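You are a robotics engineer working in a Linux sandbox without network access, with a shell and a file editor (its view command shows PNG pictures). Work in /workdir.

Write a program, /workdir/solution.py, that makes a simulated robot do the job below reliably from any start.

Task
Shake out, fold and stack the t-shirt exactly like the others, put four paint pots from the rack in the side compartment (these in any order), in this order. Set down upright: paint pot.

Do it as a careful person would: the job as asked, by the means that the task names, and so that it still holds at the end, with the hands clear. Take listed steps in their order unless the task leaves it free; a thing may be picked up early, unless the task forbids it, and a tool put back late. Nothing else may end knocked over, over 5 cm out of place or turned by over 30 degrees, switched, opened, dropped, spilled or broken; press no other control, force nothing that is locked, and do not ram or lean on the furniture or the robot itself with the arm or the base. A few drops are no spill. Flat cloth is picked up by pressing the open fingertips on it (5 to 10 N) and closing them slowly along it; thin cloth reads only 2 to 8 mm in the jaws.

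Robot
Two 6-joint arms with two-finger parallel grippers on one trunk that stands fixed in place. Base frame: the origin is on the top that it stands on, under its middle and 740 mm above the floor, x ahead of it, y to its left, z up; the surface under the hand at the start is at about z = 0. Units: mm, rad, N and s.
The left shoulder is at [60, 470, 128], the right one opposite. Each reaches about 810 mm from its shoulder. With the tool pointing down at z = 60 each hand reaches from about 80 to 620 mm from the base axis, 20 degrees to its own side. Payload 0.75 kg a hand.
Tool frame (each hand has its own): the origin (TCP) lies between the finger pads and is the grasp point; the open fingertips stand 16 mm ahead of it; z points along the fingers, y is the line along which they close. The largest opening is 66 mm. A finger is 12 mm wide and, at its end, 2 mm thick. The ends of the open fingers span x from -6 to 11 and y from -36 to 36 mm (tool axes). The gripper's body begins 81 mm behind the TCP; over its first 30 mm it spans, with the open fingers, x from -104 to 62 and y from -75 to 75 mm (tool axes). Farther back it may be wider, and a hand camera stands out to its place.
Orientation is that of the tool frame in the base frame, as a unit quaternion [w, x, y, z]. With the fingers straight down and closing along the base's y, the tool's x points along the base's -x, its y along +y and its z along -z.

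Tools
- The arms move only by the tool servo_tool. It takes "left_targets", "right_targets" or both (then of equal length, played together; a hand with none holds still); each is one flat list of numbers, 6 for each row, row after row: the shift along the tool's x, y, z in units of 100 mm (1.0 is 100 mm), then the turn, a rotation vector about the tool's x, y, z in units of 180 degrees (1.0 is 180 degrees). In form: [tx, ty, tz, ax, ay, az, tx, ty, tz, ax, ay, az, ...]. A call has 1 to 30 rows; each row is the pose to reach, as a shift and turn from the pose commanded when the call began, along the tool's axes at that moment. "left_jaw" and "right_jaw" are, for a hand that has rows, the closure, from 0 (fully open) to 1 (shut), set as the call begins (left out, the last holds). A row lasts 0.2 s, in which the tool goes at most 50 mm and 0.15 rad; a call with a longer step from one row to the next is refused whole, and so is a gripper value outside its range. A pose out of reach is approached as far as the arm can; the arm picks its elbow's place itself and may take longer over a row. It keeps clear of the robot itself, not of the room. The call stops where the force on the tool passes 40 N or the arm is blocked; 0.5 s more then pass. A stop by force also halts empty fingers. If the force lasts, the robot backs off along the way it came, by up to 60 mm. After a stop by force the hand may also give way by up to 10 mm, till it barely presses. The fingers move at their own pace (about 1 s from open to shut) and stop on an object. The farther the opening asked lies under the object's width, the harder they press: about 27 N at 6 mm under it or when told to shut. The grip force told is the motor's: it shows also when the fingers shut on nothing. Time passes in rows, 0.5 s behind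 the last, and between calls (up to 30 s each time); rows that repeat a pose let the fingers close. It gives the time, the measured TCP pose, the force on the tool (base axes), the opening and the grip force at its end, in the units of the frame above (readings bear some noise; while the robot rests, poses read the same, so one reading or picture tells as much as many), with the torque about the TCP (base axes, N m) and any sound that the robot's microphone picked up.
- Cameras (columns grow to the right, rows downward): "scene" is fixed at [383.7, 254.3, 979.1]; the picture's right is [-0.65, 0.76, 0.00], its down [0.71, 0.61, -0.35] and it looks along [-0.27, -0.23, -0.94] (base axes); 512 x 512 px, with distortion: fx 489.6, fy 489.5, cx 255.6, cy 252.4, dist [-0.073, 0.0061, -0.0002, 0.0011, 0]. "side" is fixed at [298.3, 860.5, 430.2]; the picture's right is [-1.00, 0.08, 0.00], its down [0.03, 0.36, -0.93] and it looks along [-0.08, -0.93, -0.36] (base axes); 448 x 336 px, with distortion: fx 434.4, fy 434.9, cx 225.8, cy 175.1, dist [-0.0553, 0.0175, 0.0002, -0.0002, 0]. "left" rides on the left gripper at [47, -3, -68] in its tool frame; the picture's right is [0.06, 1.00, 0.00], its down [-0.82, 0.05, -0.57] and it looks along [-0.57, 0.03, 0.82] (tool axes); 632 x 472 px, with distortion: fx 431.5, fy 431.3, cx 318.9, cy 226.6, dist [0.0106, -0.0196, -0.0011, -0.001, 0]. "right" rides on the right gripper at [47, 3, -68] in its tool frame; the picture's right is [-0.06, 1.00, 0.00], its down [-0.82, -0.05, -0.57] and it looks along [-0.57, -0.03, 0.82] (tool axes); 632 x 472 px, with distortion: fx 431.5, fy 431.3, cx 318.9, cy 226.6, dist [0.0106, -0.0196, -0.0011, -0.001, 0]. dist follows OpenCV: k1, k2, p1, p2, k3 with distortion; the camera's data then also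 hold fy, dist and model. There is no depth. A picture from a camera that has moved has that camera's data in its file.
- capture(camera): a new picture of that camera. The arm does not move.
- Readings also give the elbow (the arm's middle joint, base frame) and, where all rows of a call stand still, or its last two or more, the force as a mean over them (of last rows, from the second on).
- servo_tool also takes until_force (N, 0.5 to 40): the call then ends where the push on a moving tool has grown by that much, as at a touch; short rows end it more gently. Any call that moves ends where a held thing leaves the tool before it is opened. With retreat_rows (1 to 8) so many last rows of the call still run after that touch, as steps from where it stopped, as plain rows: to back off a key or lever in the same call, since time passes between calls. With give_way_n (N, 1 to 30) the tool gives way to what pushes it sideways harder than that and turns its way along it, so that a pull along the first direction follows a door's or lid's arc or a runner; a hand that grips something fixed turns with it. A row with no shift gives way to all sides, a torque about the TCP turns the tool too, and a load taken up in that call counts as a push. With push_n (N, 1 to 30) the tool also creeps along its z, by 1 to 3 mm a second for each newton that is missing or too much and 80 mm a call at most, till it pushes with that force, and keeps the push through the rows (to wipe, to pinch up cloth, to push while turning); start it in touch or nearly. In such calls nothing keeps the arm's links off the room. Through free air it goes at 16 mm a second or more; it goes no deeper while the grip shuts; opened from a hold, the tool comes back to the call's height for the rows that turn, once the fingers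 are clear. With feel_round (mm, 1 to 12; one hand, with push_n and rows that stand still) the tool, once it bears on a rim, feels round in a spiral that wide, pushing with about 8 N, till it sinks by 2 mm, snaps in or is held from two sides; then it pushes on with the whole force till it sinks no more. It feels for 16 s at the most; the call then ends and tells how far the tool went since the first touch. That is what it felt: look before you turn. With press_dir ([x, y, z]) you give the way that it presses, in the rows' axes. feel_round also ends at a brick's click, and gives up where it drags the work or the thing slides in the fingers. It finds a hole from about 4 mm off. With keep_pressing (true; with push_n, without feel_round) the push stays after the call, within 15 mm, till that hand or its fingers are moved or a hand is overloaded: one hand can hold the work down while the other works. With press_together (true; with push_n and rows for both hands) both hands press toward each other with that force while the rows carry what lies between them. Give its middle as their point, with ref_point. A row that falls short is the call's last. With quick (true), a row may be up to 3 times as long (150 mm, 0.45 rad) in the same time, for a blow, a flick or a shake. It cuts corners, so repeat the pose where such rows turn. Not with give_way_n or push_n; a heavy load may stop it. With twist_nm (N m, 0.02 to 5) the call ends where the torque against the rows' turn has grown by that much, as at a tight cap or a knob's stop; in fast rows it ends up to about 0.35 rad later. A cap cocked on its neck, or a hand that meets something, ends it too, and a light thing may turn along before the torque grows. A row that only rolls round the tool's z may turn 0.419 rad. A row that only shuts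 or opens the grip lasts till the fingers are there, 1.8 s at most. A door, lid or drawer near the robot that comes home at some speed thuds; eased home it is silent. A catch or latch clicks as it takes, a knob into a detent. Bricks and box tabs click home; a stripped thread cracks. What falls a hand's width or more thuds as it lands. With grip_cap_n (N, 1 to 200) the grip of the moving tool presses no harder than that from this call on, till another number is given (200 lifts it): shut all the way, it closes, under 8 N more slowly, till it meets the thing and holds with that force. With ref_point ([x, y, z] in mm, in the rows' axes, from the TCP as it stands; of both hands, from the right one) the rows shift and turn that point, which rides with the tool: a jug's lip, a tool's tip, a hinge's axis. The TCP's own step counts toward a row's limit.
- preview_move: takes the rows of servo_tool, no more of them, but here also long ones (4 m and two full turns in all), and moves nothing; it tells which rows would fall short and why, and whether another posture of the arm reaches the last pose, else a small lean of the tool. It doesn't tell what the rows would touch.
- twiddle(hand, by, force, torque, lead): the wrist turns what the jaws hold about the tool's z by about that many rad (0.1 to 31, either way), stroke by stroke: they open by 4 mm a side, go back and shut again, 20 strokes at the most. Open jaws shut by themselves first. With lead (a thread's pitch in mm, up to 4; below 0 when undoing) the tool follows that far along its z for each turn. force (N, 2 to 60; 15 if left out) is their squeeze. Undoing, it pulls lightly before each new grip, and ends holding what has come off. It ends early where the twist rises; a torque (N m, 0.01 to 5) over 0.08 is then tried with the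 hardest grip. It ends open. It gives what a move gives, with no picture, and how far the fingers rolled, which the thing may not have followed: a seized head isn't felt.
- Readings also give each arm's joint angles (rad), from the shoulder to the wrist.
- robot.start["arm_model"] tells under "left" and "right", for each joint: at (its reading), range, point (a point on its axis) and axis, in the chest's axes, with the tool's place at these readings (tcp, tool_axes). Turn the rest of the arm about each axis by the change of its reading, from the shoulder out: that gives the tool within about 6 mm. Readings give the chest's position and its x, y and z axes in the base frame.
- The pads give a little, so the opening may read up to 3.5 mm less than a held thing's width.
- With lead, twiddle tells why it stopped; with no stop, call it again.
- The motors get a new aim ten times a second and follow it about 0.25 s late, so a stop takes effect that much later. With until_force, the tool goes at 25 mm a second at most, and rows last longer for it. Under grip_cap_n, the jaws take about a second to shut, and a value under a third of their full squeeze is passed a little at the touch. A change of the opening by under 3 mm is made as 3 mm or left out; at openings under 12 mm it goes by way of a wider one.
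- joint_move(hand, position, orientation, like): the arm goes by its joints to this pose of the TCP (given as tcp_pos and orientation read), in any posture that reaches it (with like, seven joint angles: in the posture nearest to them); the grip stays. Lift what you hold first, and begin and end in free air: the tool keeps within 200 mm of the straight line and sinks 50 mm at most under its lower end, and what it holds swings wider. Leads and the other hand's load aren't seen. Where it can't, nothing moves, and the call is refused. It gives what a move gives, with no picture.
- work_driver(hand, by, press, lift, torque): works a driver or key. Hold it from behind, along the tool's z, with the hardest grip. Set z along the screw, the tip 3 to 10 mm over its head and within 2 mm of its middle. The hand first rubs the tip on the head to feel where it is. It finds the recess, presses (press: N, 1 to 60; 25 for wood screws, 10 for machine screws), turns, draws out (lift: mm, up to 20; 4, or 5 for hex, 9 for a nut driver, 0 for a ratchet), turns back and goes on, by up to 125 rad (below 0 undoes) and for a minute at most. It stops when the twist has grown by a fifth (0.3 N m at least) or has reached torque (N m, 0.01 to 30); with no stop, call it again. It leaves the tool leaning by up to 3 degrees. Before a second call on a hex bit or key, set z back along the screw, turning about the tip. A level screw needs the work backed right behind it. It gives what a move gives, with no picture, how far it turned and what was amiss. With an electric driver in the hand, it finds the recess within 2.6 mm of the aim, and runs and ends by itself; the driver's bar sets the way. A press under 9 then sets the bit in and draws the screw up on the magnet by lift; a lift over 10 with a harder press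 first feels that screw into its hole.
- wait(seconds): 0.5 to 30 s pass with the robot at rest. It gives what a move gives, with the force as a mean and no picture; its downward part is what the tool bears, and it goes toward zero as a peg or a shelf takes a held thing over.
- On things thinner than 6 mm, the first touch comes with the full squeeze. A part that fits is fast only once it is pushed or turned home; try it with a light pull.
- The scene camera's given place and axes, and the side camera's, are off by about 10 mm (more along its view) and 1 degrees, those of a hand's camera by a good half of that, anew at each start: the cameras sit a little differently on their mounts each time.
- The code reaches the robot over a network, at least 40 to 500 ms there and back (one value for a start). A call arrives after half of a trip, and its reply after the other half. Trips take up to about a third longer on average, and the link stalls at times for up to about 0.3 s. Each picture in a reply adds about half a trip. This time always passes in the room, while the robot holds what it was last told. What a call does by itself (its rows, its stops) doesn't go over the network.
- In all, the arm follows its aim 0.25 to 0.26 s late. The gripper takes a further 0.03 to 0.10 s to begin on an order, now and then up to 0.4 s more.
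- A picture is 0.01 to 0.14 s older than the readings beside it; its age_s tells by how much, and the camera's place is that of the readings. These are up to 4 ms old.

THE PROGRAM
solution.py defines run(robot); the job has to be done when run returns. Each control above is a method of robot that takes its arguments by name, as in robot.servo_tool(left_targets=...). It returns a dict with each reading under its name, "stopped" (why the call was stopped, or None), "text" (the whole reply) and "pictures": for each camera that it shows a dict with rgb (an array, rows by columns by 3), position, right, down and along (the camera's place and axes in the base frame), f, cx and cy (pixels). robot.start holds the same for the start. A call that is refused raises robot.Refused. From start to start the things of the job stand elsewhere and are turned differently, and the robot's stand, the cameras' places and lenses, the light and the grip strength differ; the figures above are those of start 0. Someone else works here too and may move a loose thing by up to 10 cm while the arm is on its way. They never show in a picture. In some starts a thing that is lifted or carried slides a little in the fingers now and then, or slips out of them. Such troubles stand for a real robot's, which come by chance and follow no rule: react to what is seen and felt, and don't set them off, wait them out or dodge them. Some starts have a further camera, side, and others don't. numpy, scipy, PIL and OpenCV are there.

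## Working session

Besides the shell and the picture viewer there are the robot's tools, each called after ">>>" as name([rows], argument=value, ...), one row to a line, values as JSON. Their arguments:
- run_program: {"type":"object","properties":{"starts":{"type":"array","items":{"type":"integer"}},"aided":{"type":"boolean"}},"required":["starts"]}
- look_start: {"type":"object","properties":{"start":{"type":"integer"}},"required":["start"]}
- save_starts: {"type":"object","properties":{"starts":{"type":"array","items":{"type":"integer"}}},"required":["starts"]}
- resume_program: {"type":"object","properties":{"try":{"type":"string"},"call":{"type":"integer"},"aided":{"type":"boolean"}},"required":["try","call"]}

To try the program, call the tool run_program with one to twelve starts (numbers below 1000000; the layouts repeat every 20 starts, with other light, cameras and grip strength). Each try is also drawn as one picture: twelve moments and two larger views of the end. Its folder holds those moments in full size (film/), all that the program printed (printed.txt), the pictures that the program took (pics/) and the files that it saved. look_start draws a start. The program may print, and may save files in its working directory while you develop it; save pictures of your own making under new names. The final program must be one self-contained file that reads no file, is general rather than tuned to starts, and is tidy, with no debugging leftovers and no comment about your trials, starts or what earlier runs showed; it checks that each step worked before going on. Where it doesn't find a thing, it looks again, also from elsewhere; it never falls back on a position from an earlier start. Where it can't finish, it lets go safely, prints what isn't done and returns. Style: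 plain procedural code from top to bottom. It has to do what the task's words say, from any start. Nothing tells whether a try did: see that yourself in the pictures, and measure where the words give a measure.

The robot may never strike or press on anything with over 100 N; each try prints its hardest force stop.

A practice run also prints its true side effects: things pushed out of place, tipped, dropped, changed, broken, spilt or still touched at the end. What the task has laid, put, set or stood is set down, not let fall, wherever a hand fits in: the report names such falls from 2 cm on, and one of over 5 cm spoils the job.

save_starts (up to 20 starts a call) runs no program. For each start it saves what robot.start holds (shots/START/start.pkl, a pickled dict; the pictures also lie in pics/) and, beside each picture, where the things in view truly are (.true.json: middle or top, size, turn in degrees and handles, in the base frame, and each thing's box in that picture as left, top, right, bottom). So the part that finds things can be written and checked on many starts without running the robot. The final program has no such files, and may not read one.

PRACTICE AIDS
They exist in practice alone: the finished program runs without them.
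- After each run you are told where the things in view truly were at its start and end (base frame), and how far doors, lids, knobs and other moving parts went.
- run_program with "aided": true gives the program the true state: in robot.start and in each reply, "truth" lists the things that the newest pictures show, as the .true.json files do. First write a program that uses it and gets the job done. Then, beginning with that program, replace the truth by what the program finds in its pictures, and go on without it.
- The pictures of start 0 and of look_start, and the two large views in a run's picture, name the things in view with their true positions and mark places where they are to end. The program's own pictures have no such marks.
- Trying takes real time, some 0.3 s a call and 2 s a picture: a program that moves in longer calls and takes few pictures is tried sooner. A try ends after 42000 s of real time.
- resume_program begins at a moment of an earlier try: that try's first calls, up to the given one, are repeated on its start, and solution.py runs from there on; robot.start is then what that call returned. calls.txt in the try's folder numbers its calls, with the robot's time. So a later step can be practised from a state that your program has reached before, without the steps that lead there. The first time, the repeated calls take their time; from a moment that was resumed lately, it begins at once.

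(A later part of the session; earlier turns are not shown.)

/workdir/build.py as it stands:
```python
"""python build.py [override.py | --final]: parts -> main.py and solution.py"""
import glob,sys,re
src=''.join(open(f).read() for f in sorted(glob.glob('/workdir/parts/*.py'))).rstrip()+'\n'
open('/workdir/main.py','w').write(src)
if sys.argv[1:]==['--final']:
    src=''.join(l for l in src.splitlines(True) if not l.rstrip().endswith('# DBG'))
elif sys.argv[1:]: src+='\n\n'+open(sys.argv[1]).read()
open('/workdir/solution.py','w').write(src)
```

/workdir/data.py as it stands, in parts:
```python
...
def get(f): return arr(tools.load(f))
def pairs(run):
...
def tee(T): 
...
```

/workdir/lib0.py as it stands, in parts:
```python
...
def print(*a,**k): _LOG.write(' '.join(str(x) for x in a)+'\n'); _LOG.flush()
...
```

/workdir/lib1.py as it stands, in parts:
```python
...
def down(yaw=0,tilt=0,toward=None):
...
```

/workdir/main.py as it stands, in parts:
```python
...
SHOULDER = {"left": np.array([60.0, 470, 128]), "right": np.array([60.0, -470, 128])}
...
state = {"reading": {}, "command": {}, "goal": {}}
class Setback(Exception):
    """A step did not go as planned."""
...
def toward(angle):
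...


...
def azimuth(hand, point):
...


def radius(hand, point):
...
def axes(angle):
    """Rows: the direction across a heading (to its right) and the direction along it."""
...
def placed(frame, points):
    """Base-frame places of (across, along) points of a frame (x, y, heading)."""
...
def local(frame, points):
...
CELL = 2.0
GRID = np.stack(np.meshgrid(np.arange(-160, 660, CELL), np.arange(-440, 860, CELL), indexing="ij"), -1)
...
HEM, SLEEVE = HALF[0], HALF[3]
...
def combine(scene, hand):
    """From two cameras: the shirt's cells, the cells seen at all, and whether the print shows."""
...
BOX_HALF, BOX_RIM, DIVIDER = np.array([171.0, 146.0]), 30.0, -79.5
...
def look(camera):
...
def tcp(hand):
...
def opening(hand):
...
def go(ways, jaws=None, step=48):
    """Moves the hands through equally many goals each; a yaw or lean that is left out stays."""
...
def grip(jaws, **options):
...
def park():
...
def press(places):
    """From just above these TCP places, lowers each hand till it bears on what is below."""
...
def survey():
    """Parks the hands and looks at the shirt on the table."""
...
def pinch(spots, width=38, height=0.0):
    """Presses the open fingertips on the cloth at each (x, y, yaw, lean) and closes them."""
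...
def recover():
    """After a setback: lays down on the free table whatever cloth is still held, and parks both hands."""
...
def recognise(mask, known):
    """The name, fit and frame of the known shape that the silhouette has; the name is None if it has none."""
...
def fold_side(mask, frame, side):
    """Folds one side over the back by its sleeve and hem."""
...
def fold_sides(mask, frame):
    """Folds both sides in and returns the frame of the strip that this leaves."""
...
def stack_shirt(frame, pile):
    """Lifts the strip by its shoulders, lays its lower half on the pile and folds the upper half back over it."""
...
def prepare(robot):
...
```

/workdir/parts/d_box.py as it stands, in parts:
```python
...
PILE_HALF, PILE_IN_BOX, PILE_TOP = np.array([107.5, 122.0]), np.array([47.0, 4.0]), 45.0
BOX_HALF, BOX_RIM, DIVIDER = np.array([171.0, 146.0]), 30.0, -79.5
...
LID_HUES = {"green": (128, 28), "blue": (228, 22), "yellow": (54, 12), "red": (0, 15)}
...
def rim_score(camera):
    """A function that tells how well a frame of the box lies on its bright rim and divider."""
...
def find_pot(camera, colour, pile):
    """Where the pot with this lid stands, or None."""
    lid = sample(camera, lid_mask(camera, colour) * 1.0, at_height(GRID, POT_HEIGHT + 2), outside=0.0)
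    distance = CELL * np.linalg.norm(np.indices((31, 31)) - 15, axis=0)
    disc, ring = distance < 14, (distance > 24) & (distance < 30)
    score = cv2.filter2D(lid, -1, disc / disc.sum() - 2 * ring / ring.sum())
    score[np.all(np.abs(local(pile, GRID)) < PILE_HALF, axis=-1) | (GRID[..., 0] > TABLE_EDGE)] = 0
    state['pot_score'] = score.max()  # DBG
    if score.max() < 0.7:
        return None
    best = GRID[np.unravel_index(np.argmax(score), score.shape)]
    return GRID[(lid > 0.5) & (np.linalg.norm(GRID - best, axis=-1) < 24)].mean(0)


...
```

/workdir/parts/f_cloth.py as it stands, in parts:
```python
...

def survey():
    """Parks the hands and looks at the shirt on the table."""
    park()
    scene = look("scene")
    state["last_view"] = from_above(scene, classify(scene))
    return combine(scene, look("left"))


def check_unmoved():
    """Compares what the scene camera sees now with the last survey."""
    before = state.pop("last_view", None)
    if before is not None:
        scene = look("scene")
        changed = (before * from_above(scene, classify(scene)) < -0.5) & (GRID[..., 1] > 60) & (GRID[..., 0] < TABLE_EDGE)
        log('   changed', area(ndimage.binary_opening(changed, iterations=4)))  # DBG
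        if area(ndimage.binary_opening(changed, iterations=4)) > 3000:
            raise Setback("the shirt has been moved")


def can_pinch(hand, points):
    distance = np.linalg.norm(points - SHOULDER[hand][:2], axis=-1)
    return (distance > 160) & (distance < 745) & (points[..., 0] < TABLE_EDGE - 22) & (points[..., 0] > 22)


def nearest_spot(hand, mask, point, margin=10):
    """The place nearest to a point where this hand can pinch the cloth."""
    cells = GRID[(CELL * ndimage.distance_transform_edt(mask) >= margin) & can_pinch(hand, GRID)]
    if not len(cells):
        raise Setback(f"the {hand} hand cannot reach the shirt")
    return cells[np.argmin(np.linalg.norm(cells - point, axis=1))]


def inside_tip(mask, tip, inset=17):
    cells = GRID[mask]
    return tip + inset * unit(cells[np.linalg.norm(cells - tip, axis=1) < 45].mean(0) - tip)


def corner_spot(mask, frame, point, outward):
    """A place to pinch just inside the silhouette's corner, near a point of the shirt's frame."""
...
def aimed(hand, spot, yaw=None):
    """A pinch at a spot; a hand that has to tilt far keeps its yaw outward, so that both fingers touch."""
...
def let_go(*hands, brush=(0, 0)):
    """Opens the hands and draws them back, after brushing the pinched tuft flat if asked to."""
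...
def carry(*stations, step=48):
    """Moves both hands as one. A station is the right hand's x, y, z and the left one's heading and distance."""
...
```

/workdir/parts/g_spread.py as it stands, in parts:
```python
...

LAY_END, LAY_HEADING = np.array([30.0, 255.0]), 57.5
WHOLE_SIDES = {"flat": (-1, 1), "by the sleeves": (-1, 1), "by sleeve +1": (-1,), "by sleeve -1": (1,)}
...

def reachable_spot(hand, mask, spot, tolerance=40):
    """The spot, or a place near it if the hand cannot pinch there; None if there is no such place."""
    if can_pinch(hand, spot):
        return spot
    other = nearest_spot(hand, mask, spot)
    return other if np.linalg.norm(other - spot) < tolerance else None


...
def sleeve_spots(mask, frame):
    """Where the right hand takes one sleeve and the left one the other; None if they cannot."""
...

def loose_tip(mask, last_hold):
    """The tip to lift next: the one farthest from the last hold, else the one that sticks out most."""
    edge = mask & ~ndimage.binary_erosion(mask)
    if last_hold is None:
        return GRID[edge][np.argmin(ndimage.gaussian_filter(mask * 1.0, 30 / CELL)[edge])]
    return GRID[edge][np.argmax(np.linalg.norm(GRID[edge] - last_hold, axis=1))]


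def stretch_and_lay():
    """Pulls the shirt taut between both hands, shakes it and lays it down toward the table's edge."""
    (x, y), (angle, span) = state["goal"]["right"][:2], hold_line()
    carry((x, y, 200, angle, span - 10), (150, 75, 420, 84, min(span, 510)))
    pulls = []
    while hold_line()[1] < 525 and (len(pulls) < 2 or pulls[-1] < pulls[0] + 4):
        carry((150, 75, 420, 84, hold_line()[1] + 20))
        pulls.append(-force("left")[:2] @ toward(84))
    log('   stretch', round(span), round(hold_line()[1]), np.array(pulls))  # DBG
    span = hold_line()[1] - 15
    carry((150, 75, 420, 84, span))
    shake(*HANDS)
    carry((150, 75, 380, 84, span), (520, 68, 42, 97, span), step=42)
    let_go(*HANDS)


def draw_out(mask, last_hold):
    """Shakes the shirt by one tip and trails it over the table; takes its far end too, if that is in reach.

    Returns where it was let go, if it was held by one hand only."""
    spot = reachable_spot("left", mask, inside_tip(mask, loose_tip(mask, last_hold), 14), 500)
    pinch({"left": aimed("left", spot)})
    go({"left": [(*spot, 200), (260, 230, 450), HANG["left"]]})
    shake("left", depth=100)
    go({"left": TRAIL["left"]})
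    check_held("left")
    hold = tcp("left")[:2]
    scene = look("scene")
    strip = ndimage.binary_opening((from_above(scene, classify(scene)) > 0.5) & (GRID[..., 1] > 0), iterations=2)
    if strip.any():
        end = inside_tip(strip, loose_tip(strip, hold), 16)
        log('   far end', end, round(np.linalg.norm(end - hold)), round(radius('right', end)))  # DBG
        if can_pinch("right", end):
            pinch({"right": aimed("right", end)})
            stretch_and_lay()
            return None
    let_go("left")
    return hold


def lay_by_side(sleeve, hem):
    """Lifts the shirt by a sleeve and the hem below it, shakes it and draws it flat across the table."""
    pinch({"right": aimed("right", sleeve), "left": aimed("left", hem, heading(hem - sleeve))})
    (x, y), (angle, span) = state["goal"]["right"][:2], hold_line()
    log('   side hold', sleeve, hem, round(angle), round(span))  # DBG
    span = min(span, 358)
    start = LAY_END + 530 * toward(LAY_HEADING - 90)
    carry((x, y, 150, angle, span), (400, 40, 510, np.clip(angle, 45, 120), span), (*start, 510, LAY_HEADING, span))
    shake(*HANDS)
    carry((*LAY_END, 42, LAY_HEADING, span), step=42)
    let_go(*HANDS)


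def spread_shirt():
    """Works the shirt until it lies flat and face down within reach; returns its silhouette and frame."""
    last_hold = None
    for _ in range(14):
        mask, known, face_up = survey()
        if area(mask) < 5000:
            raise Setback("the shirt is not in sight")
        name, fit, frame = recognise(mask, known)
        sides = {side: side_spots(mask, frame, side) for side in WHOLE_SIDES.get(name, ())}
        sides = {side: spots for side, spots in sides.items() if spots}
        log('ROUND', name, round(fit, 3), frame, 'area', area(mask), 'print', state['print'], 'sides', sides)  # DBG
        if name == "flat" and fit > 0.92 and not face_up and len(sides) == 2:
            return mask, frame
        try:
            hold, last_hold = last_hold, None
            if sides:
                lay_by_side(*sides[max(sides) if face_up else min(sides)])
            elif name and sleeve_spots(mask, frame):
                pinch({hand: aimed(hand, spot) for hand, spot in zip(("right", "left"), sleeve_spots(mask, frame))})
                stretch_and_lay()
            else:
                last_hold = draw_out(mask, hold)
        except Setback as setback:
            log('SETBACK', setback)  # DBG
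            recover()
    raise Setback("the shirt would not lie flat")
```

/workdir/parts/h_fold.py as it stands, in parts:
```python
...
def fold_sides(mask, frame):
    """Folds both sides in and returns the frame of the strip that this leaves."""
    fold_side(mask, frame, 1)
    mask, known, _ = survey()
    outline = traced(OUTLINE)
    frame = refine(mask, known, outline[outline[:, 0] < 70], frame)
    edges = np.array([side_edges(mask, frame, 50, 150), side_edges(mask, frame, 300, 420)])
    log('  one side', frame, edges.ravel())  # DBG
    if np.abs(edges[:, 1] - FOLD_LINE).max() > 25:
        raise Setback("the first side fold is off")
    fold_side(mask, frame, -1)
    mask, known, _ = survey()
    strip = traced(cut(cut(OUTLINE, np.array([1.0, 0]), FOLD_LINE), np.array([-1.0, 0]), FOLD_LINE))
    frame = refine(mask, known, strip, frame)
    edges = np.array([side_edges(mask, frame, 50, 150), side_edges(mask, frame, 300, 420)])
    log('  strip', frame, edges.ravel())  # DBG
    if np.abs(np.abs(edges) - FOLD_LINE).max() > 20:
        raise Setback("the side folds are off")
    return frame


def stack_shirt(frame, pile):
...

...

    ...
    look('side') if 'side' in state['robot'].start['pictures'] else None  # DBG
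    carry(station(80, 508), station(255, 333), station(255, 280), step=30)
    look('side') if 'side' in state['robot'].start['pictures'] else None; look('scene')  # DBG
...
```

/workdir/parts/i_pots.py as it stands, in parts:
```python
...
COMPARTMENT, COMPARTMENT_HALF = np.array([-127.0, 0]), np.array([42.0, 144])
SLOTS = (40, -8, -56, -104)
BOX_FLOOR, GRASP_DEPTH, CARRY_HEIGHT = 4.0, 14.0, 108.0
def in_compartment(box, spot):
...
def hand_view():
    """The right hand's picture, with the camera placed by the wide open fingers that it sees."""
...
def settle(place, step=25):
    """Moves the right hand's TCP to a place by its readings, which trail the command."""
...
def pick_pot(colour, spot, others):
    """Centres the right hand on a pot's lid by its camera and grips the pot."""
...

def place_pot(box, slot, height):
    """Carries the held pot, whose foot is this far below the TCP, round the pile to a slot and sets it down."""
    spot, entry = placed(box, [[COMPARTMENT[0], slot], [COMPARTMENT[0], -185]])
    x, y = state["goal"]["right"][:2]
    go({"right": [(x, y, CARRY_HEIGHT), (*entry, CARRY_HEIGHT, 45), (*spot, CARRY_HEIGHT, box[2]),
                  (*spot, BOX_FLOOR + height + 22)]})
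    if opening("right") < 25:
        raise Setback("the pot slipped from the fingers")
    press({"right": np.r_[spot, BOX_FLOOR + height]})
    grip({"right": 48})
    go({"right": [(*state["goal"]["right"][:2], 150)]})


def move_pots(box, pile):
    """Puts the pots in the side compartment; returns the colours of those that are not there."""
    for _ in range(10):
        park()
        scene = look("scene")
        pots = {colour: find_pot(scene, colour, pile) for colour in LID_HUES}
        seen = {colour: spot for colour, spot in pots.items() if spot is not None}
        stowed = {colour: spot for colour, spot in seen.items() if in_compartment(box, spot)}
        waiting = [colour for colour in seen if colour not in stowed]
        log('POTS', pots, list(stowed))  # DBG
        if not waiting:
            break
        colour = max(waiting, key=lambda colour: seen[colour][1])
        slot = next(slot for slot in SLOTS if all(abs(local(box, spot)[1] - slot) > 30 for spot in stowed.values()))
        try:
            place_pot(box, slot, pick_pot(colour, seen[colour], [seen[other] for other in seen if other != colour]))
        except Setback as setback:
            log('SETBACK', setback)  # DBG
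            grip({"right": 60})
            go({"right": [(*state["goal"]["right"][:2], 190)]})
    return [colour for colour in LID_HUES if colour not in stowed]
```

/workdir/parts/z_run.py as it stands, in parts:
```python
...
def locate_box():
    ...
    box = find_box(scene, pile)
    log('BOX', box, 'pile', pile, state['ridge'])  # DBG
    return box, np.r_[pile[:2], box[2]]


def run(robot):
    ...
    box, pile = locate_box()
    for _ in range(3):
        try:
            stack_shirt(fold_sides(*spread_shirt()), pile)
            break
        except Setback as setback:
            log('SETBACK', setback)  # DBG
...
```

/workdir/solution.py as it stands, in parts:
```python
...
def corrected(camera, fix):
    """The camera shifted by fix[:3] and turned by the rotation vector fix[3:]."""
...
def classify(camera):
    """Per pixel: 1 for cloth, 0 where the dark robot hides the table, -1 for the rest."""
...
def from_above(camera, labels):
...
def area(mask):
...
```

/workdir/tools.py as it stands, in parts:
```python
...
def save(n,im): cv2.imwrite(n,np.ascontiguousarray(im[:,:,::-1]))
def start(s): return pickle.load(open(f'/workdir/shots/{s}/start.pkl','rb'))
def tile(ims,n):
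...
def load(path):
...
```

```bash
cd /workdir && sed -i 's/if score.max() < 0.7:/if score.max() < 0.85:/' parts/d_box.py && python - <<'EOF'
p='/workdir/parts/i_pots.py'; s=open(p).read()
a=s.index('def place_pot')
s=s[:a]+'''def place_pot(box, slot, height):
    """Carries the held pot, whose foot is this far below the TCP, round the pile to a slot and sets it down."""
    spot, entry = placed(box, [[COMPARTMENT[0], slot], [COMPARTMENT[0], -185]])
    x, y, z = state["goal"]["right"][:3]
    clear = np.array([x, y]) + 4 * toward(azimuth("right", (x, y)))
    go({"right": [(*clear, z + 20), (*clear, CARRY_HEIGHT), (*entry, CARRY_HEIGHT, 45), (*spot, CARRY_HEIGHT, box[2]),
                  (*spot, BOX_RIM + height + 8)]})
    if opening("right") < 25:
        raise Setback("the pot slipped from the fingers")
    score, across = rim_score(hand_view()), axes(box[2])[0]
    shift = max(range(-20, 21), key=lambda shift: score(box + np.r_[shift * across, 0]))
    log('   walls', shift, round(score(box + np.r_[shift * across, 0]), 3))  # DBG
    place = np.r_[spot + shift * across, BOX_FLOOR + height]
    settle(place + [0, 0, 20])
    press({"right": place})
    grip({"right": 48})
    go({"right": [(*state["goal"]["right"][:2], 150)]})


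def survey_pots(pile):
    """Where each pot stands; those that the scene camera misses are sought with the hand's camera."""
    park()
    scene = look("scene")
    pots = {colour: find_pot(scene, colour, pile) for colour in LID_HUES}
    for outlook in OUTLOOKS:
        if any(spot is None for spot in pots.values()):
            go({"right": [outlook]})
            camera = look("right")
            pots = {colour: find_pot(camera, colour, pile) if spot is None else spot for colour, spot in pots.items()}
    log('POTS', pots)  # DBG
    return {colour: spot for colour, spot in pots.items() if spot is not None}


def move_pots(box, pile):
    """Puts the pots in the side compartment; returns the colours of those that are not there."""
    filled_slots = {}
    for _ in range(10):
        pots = survey_pots(pile)
        stowed = {colour: local(box, spot)[1] for colour, spot in pots.items() if in_compartment(box, spot)}
        waiting = [colour for colour in pots if colour not in stowed]
        taken = [*stowed.values(), *(slot for colour, slot in filled_slots.items() if colour not in pots)]
        free = [slot for slot in SLOTS if all(abs(slot - other) > 34 for other in taken)]
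        if not waiting or not free:
            break
        colour = max(waiting, key=lambda colour: pots[colour][1])
        try:
            place_pot(box, free[0], pick_pot(colour, pots[colour], [pots[other] for other in pots if other != colour]))
            filled_slots[colour] = free[0]
        except Setback as setback:
            log('SETBACK', setback)  # DBG
            grip({"right": 60})
            go({"right": [(*state["goal"]["right"][:2], 190)]})
    return [colour for colour in LID_HUES if colour not in stowed]


'''
s=s.replace("SLOTS = (40, -8, -56, -104)","SLOTS = (46, -4, -54, -104, 100)\nOUTLOOKS = ((170, -40, 300, 90, 0), (380, 10, 300, 60, 0))")
open(p,'w').write(s)
p='/workdir/parts/z_run.py'; s=open(p).read()
s=s.replace("""    log('BOX', box, 'pile', pile, state['ridge'])  # DBG
    return box, np.r_[pile[:2], box[2]]""","""    log('BOX', box, 'pile', pile)  # DBG
    return box, np.r_[placed(box, PILE_IN_BOX), box[2]]""")
s=s.replace("""            stack_shirt(fold_sides(*spread_shirt()), pile)
""","""            stack_shirt(fold_sides(*spread_shirt()), pile)
            park(); look('scene'); go({'right': [(350, -190, 330, 0)]}); look('right'); look('side') if 'side' in robot.start['pictures'] else None  # DBG
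""").replace("for _ in range(3):","for _ in range(1):")
open(p,'w').write(s)
EOF
sed -i 's/for _ in range(14):/for _ in range(9):/' parts/g_spread.py; python build.py; python - <<'EOF'
import sys; sys.path.insert(0,'/workdir')
from data import *
for r in ('007_start0','007_start1','007_start3','007_start7','007_start9'):
    print(r,[(a[-9:-6],tee(t)['lies_open']) for a,b,t in pairs(r) if tee(t)])
EOF
```

```text
007_start0 [('005', 0.18), ('038', 0.58), ('071', 0.74), ('089', 0.97), ('105', 0.93), ('120', 0.35), ('135', 0.3)]
007_start1 [('005', 0.17), ('043', 0.53), ('079', 0.59), ('113', 0.5), ('142', 0.62)]
007_start3 [('005', 0.18), ('038', 0.2), ('073', 0.71), ('104', 0.69), ('132', 0.7), ('161', 0.67), ('188', 0.69)]
007_start7 [('005', 0.17), ('044', 0.54), ('084', 0.65), ('113', 0.66), ('140', 0.65), ('169', 0.66), ('197', 0.68)]
007_start9 [('005', 0.17), ('024', 0.3), ('058', 0.51), ('090', 0.38), ('119', 0.29), ('146', 0.69), ('172', 0.66)]
```

```bash
cd /workdir && cat > o_dry.py <<'EOF'
def run(robot):
    prepare(robot); n=[0]; sv=survey
    def once():
        n[0]+=1
        if n[0]>1: raise Setback('enough')
        return sv()
    globals()['survey']=once
    try: spread_shirt()
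    except Setback as e: log(e)
    globals()['survey']=sv
    mask,known,_=survey(); name,fit,frame=recognise(mask,known)
    if name=='flat':
        fold_side(mask,frame,1); fold_side(mask,frame,-1); stack_shirt(frame,np.array([375.,-200,3])); stack_shirt(np.array([250.,92,74]),np.array([385.,-210,-6]))
        pinch({'right':(365,-180,0,0)}); recover()
EOF
python build.py o_dry.py; for a in "0 005" "0 038" "0 071" "0 089" "1 079" "1 043" "3 073" "7 084" "9 146" "9 090"; do set -- $a; echo "== $a"; python dry.py 007_start$1 $2 0 2>&1 | grep -v -E '^BOX|changed' | sed 's/array//g' | cut -c1-260 | uniq | head -30; done
```

```text
== 0 005
robot time 53.4
ROUND None 0.0 None area 30124.0 print 396.0 sides {}
   far end [316.9 220. ] 450 736
   stretch 460 540 [0. 0. 0. 0.]
enough

== 0 038
robot time 33.60000000000001
   fits {'flat': 0.76, 'by the sleeves': 0.85, 'by sleeve +1': 0.76, 'by sleeve -1': 0.83}
ROUND by the sleeves 0.85 [684.4 420.7 181.2] area 104508.0 print 12.0 sides {}
   far end [562.4 188.8] 534 829
enough
   fits {'flat': 0.76, 'by the sleeves': 0.85, 'by sleeve +1': 0.76, 'by sleeve -1': 0.83}

== 0 071
robot time 34.800000000000004
   fits {'flat': 0.84, 'by the sleeves': 0.93, 'by sleeve +1': 0.73, 'by sleeve -1': 0.75}
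ROUND by the sleeves 0.93 [626.3 355.  184.5] area 132304.0 print 928.0 sides {-1: (([533.5,  77. ]), ([198.6, 184.2]))}
   side hold [533.5  77. ] [198.6 184.2] 161 346
enough
   fits {'flat': 0.84, 'by the sleeves': 0.93, 'by sleeve +1': 0.73, 'by sleeve -1': 0.75}

== 0 089
Traceback (most recent call last):
  File "/workdir/dry.py", line 39, in <module>
    r=R(); r.start['clock']=0; import solution; solution.run(r); print('robot time',r.t); print(''.join(l for l in open('log.txt') if not l.startswith('#') and 'press' not in l)[-3000:])
                                                ~~~~~~~~~~~~^^^
  File "/workdir/solution.py", line 1111, in run
    fold_side(mask,frame,1); fold_side(mask,frame,-1); stack_shirt(frame,np.([375.,-200,3])); stack_shirt(np.([250.,92,74]),np.([385.,-210,-6]))
    ~~~~~~~~~^^^^^^^^^^^^^^
  File "/workdir/solution.py", line 891, in fold_side
    raise Setback("a side of the shirt is out of reach")
solution.Setback: a side of the shirt is out of reach
== 1 079
robot time 7.0
   fits {'flat': 0.56, 'by the sleeves': 0.68, 'by sleeve +1': 0.8, 'by sleeve -1': 0.91}
the right hand cannot reach the shirt
   fits {'flat': 0.56, 'by the sleeves': 0.68, 'by sleeve +1': 0.8, 'by sleeve -1': 0.91}

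== 1 043
robot time 7.0
   fits {'flat': 0.52, 'by the sleeves': 0.69, 'by sleeve +1': 0.78, 'by sleeve -1': 0.83}
the right hand cannot reach the shirt
   fits {'flat': 0.52, 'by the sleeves': 0.69, 'by sleeve +1': 0.78, 'by sleeve -1': 0.83}

== 3 073
robot time 33.60000000000001
   fits {'flat': 0.75, 'by the sleeves': 0.92, 'by sleeve +1': 0.73, 'by sleeve -1': 0.73}
ROUND by the sleeves 0.92 [642.8 379.1 185.3] area 128560.0 print 24.0 sides {}
   far end [537.1 128.4] 580 765
enough
   fits {'flat': 0.75, 'by the sleeves': 0.92, 'by sleeve +1': 0.73, 'by sleeve -1': 0.73}

== 7 084
robot time 34.400000000000006
   fits {'flat': 0.68, 'by the sleeves': 0.74, 'by sleeve +1': 0.88, 'by sleeve -1': 0.8}
ROUND by sleeve +1 0.88 [325.  185.6  47.7] area 115472.0 print 9872.0 sides {}
   stretch 491 531 [0. 0.]
enough
   fits {'flat': 0.68, 'by the sleeves': 0.74, 'by sleeve +1': 0.88, 'by sleeve -1': 0.8}

== 9 146
robot time 35.2
   fits {'flat': 0.71, 'by the sleeves': 0.74, 'by sleeve +1': 0.91, 'by sleeve -1': 0.78}
ROUND by sleeve +1 0.91 [295.  195.1  43.6] area 124772.0 print 8.0 sides {}
   stretch 473 533 [0. 0. 0.]
enough
   fits {'flat': 0.71, 'by the sleeves': 0.74, 'by sleeve +1': 0.91, 'by sleeve -1': 0.78}

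== 9 090
robot time 52.6
ROUND None 0.0 None area 65688.0 print 1444.0 sides {}
   far end [533.   91.6] 613 734
   stretch 618 530 [0.]
enough
```

```bash
cd /workdir && python - <<'EOF'
p='/workdir/parts/f_cloth.py'; s=open(p).read()
a=s.index('def nearest_spot'); b=s.index('def inside_tip')
s=s[:a]+'''def reachable_spot(hand, mask, spot, tolerance=35):
    """The spot, or a place on the cloth near it if the hand cannot pinch there; None if there is none."""
    if can_pinch(hand, spot):
        return spot
    distance = np.linalg.norm(GRID - spot, axis=-1)
    good = (CELL * ndimage.distance_transform_edt(mask) >= 10) & can_pinch(hand, GRID) & (distance < tolerance)
    return GRID[good][np.argmin(distance[good])] if good.any() else None


'''+s[b:]
open(p,'w').write(s)
p='/workdir/parts/g_spread.py'; s=open(p).read()
a=s.index('def reachable_spot'); b=s.index('def loose_tip')
s=s[:a]+'''def sleeve_spot(mask, frame, side):
    return corner_spot(mask, frame, SLEEVE * [side, 1], [side, -0.3])


def side_spots(mask, frame, side):
    """Where the right hand takes this side's sleeve and the left one its hem; None if they cannot."""
    sleeve = reachable_spot("right", mask, sleeve_spot(mask, frame, side))
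    hem = reachable_spot("left", mask, corner_spot(mask, frame, HEM * [side, 1], [side, 1]))
    return None if sleeve is None or hem is None else (sleeve, hem)


def both_sleeves(mask, frame):
    """Pinches for one sleeve in each hand; None if the hands cannot reach them."""
    for side in (-1, 1):
        right = reachable_spot("right", mask, sleeve_spot(mask, frame, side))
        left = reachable_spot("left", mask, sleeve_spot(mask, frame, -side), 90)
        if right is not None and left is not None:
            return {"right": aimed("right", right), "left": aimed("left", left)}
    return None


def pull_closer(sleeve):
    """The left hand slides a sleeve into the right hand's reach."""
    pinch({"left": aimed("left", sleeve)})
    end = SHOULDER["right"][:2] + 705 * toward(azimuth("right", sleeve))
    go({"left": [(*sleeve, 40), (*end, 40)]}, step=30)
    let_go("left")


'''+s[b:]
s=s.replace("(520, 68, 42, 97, span)","(520, 68, 42, 94, span)")
s=s.replace('''            if sides:
                lay_by_side(*sides[max(sides) if face_up else min(sides)])
            elif name and sleeve_spots(mask, frame):
                pinch({hand: aimed(hand, spot) for hand, spot in zip(("right", "left"), sleeve_spots(mask, frame))})
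                stretch_and_lay()
''','''            wanted = [side for side in WHOLE_SIDES.get(name, ()) if name != "flat" or (side > 0) == face_up]
            sleeves = [reachable_spot("left", mask, sleeve_spot(mask, frame, side)) for side in wanted]
            sleeves = [spot for spot in sleeves if spot is not None and 745 < radius("right", spot) < 880]
            if sleeves and not any(side in sides for side in wanted):
                pull_closer(sleeves[0])
            elif sides:
                lay_by_side(*sides[max(sides) if face_up else min(sides)])
            elif name and both_sleeves(mask, frame):
                pinch(both_sleeves(mask, frame))
                stretch_and_lay()
''')
s=s.replace('''    start = LAY_END + 530 * toward(LAY_HEADING - 90)
''','''    end = LAY_END + [0, state["wall"]]
    start = end + 530 * toward(LAY_HEADING - 90)
''').replace("carry((*LAY_END, 42,","carry((*end, 42,").replace("np.array([30.0, 255.0])","np.array([30.0, 205.0])")
open(p,'w').write(s)
p='/workdir/parts/z_run.py'; s=open(p).read()
s=s.replace("""    log('BOX', box, 'pile', pile)  # DBG
""","""    state["wall"] = max(30, placed(box, [-BOX_HALF[0], 0])[1])
    log('BOX', box, 'pile', pile, 'wall', state['wall'])  # DBG
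""")
open(p,'w').write(s)
EOF
sed -i 's/fold_side(mask,frame,1); //; s/prepare(robot); n=/prepare(robot); state["wall"]=40; n=/' o_dry.py; python build.py o_dry.py; for a in "0 089" "1 079" "1 043" "3 073" "11 041" "5 067"; do set -- $a; echo "== $a"; python dry.py 007_start$1 $2 0 2>&1 | grep -v -E '^BOX|changed|fits' | sed 's/array//g' | cut -c1-260 | uniq | head -30; done
```

```text
== 0 089
robot time 132.00000000000003
ROUND flat 0.97 [281.2 108.2  78.8] area 177384.0 print 9880.0 sides {-1: (([ 50.7, 243.2]), ([214.9, 562. ]))}
enough
FOLD -1 {'right': ([-252.3,   87.7]), 'left': ([-153.2,  432.3])}
  !! out of reach left [ 527. -134.  333.  -96.   20.] 14
  !! out of reach left [ 527. -134.  329.  -96.   20.] 13
  !! out of reach left [ 527. -134.  324.  -96.   20.] 11
  !! out of reach left [ 527. -134.  320.  -96.   20.] 10

== 1 079
robot time 21.8
ROUND by sleeve -1 0.91 [310.7 529.  324.2] area 103608.0 print 72.0 sides {}
enough

== 1 043
robot time 21.8
ROUND by sleeve -1 0.84 [299.7 523.8 325.2] area 93424.0 print 68.0 sides {}
enough

== 3 073
robot time 22.600000000000005
ROUND by the sleeves 0.92 [642.8 379.1 185.3] area 128560.0 print 24.0 sides {}
enough

== 11 041
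Traceback (most recent call last):
  File "/workdir/dry.py", line 39, in <module>
    r=R(); r.start['clock']=0; import solution; solution.run(r); print('robot time',r.t); print(''.join(l for l in open('log.txt') if not l.startswith('#') and 'press' not in l)[-3000:])
  File "/workdir/dry.py", line 16, in __init__
    k=[i for i,f in enumerate(fs) if os.path.basename(f).startswith(call)][0]
      ~~~~~~~~~~~~~~~~~~~~~~~~~~~~~~~~~~~~~~~~~~~~~~~~~~~~~~~~~~~~~~~~~~~~^^^
IndexError: list index out of range
== 5 067
Traceback (most recent call last):
  File "/workdir/dry.py", line 39, in <module>
    r=R(); r.start['clock']=0; import solution; solution.run(r); print('robot time',r.t); print(''.join(l for l in open('log.txt') if not l.startswith('#') and 'press' not in l)[-3000:])
  File "/workdir/dry.py", line 16, in __init__
    k=[i for i,f in enumerate(fs) if os.path.basename(f).startswith(call)][0]
      ~~~~~~~~~~~~~~~~~~~~~~~~~~~~~~~~~~~~~~~~~~~~~~~~~~~~~~~~~~~~~~~~~~~~^^^
IndexError: list index out of range
```

```bash
cd /workdir && sed -i 's/carry(station(80, 508), station(255, 333), station(255, 280), step=30)/carry(station(80, 508), station(238, 335), station(255, 280), step=30)/; s/FOLD_LINE).max() > 25/FOLD_LINE).max() > 45/; s/FOLD_LINE).max() > 20/FOLD_LINE).max() > 45/' parts/h_fold.py && sed -i 's/iterations=4)) > 3000/iterations=4)) > 6000/' parts/f_cloth.py && python build.py && python - <<'EOF'
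import sys; sys.path.insert(0,'/workdir')
from data import *; import main as M
from scipy import ndimage
for run,prs in(('008_start0',[('096','102'),('111','118'),('129','135'),('096','111')]),):
    f=np.load(f'runs/{run}/fix.npy')
    for a,b in prs:
        V=[M.from_above(c,M.classify(c)) for c in [M.corrected(get(f'runs/{run}/pics/{k}_scene'),f) for k in(a,b)]]
        ch=(V[0]*V[1]<-.5)&(M.GRID[...,1]>60)&(M.GRID[...,0]<560); print(a,b,M.area(ndimage.binary_opening(ch,iterations=4)))
EOF
python -m pyflakes solution.py 2>/dev/null | head
```

```text
096 102 0.0
111 118 0.0
129 135 11324.0
096 111 29632.0
```

```bash
cd /workdir && python - <<'EOF'
import sys; sys.path.insert(0,'/workdir')
from data import *; from tools import *; import main as M
run='008_start0'; ims=[]
for k in('129','135'):
    c=get(f'runs/{run}/pics/{k}_scene'); ims+=[c['rgb'],np.uint8(np.repeat((M.classify(c)[...,None]+1)*127,3,2))]
save('v/a.png',cv2.resize(tile(ims,4),None,fx=.7,fy=.7))
EOF
```

```text
(no output)
```

View /workdir/v/a.png

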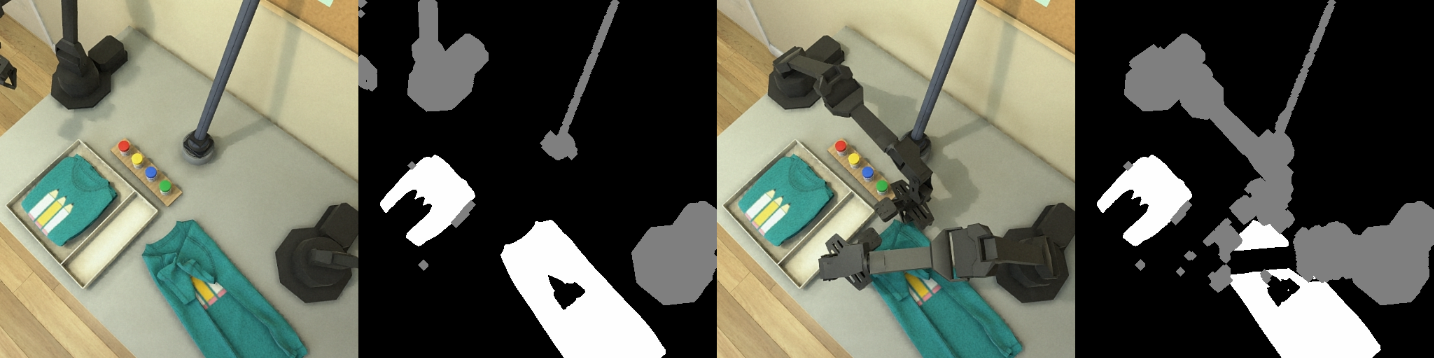

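```bash
cd /workdir && python - <<'EOF'
p='/workdir/parts/f_cloth.py'; s=open(p).read()
a=s.index('def survey'); b=s.index('def can_pinch')
s=s[:a]+'''def survey():
    """Parks the hands and looks at the shirt on the table."""
    park()
    mask, known, face_up = combine(look("scene"), look("left"))
    state["bare"] = known & ~mask
    return mask, known, face_up


def cloth_on_table():
    """The cells where the scene camera sees cloth beside the box just now."""
    scene = look("scene")
    return ndimage.binary_opening((from_above(scene, classify(scene)) > 0.5) & (GRID[..., 1] > 0), iterations=2)


def check_unmoved():
    """Makes sure that no cloth lies where the last survey saw none."""
    if "bare" in state:
        new = area(ndimage.binary_opening(state.pop("bare") & cloth_on_table(), iterations=4))
        log('   changed', new)  # DBG
        if new > 3000:
            raise Setback("the shirt has been moved")


'''+s[b:]
open(p,'w').write(s)
p='/workdir/parts/g_spread.py'; s=open(p).read()
s=s.replace('''    hold = tcp("left")[:2]
    scene = look("scene")
    strip = ndimage.binary_opening((from_above(scene, classify(scene)) > 0.5) & (GRID[..., 1] > 0), iterations=2)
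''','''    hold, strip = tcp("left")[:2], cloth_on_table()
''')
open(p,'w').write(s)
EOF
python build.py && python dry.py 007_start0 005 0 | tail -4
```

```text
   lid green None
SETBACK the green pot is not where it was
missing ['green', 'blue', 'yellow', 'red']
```

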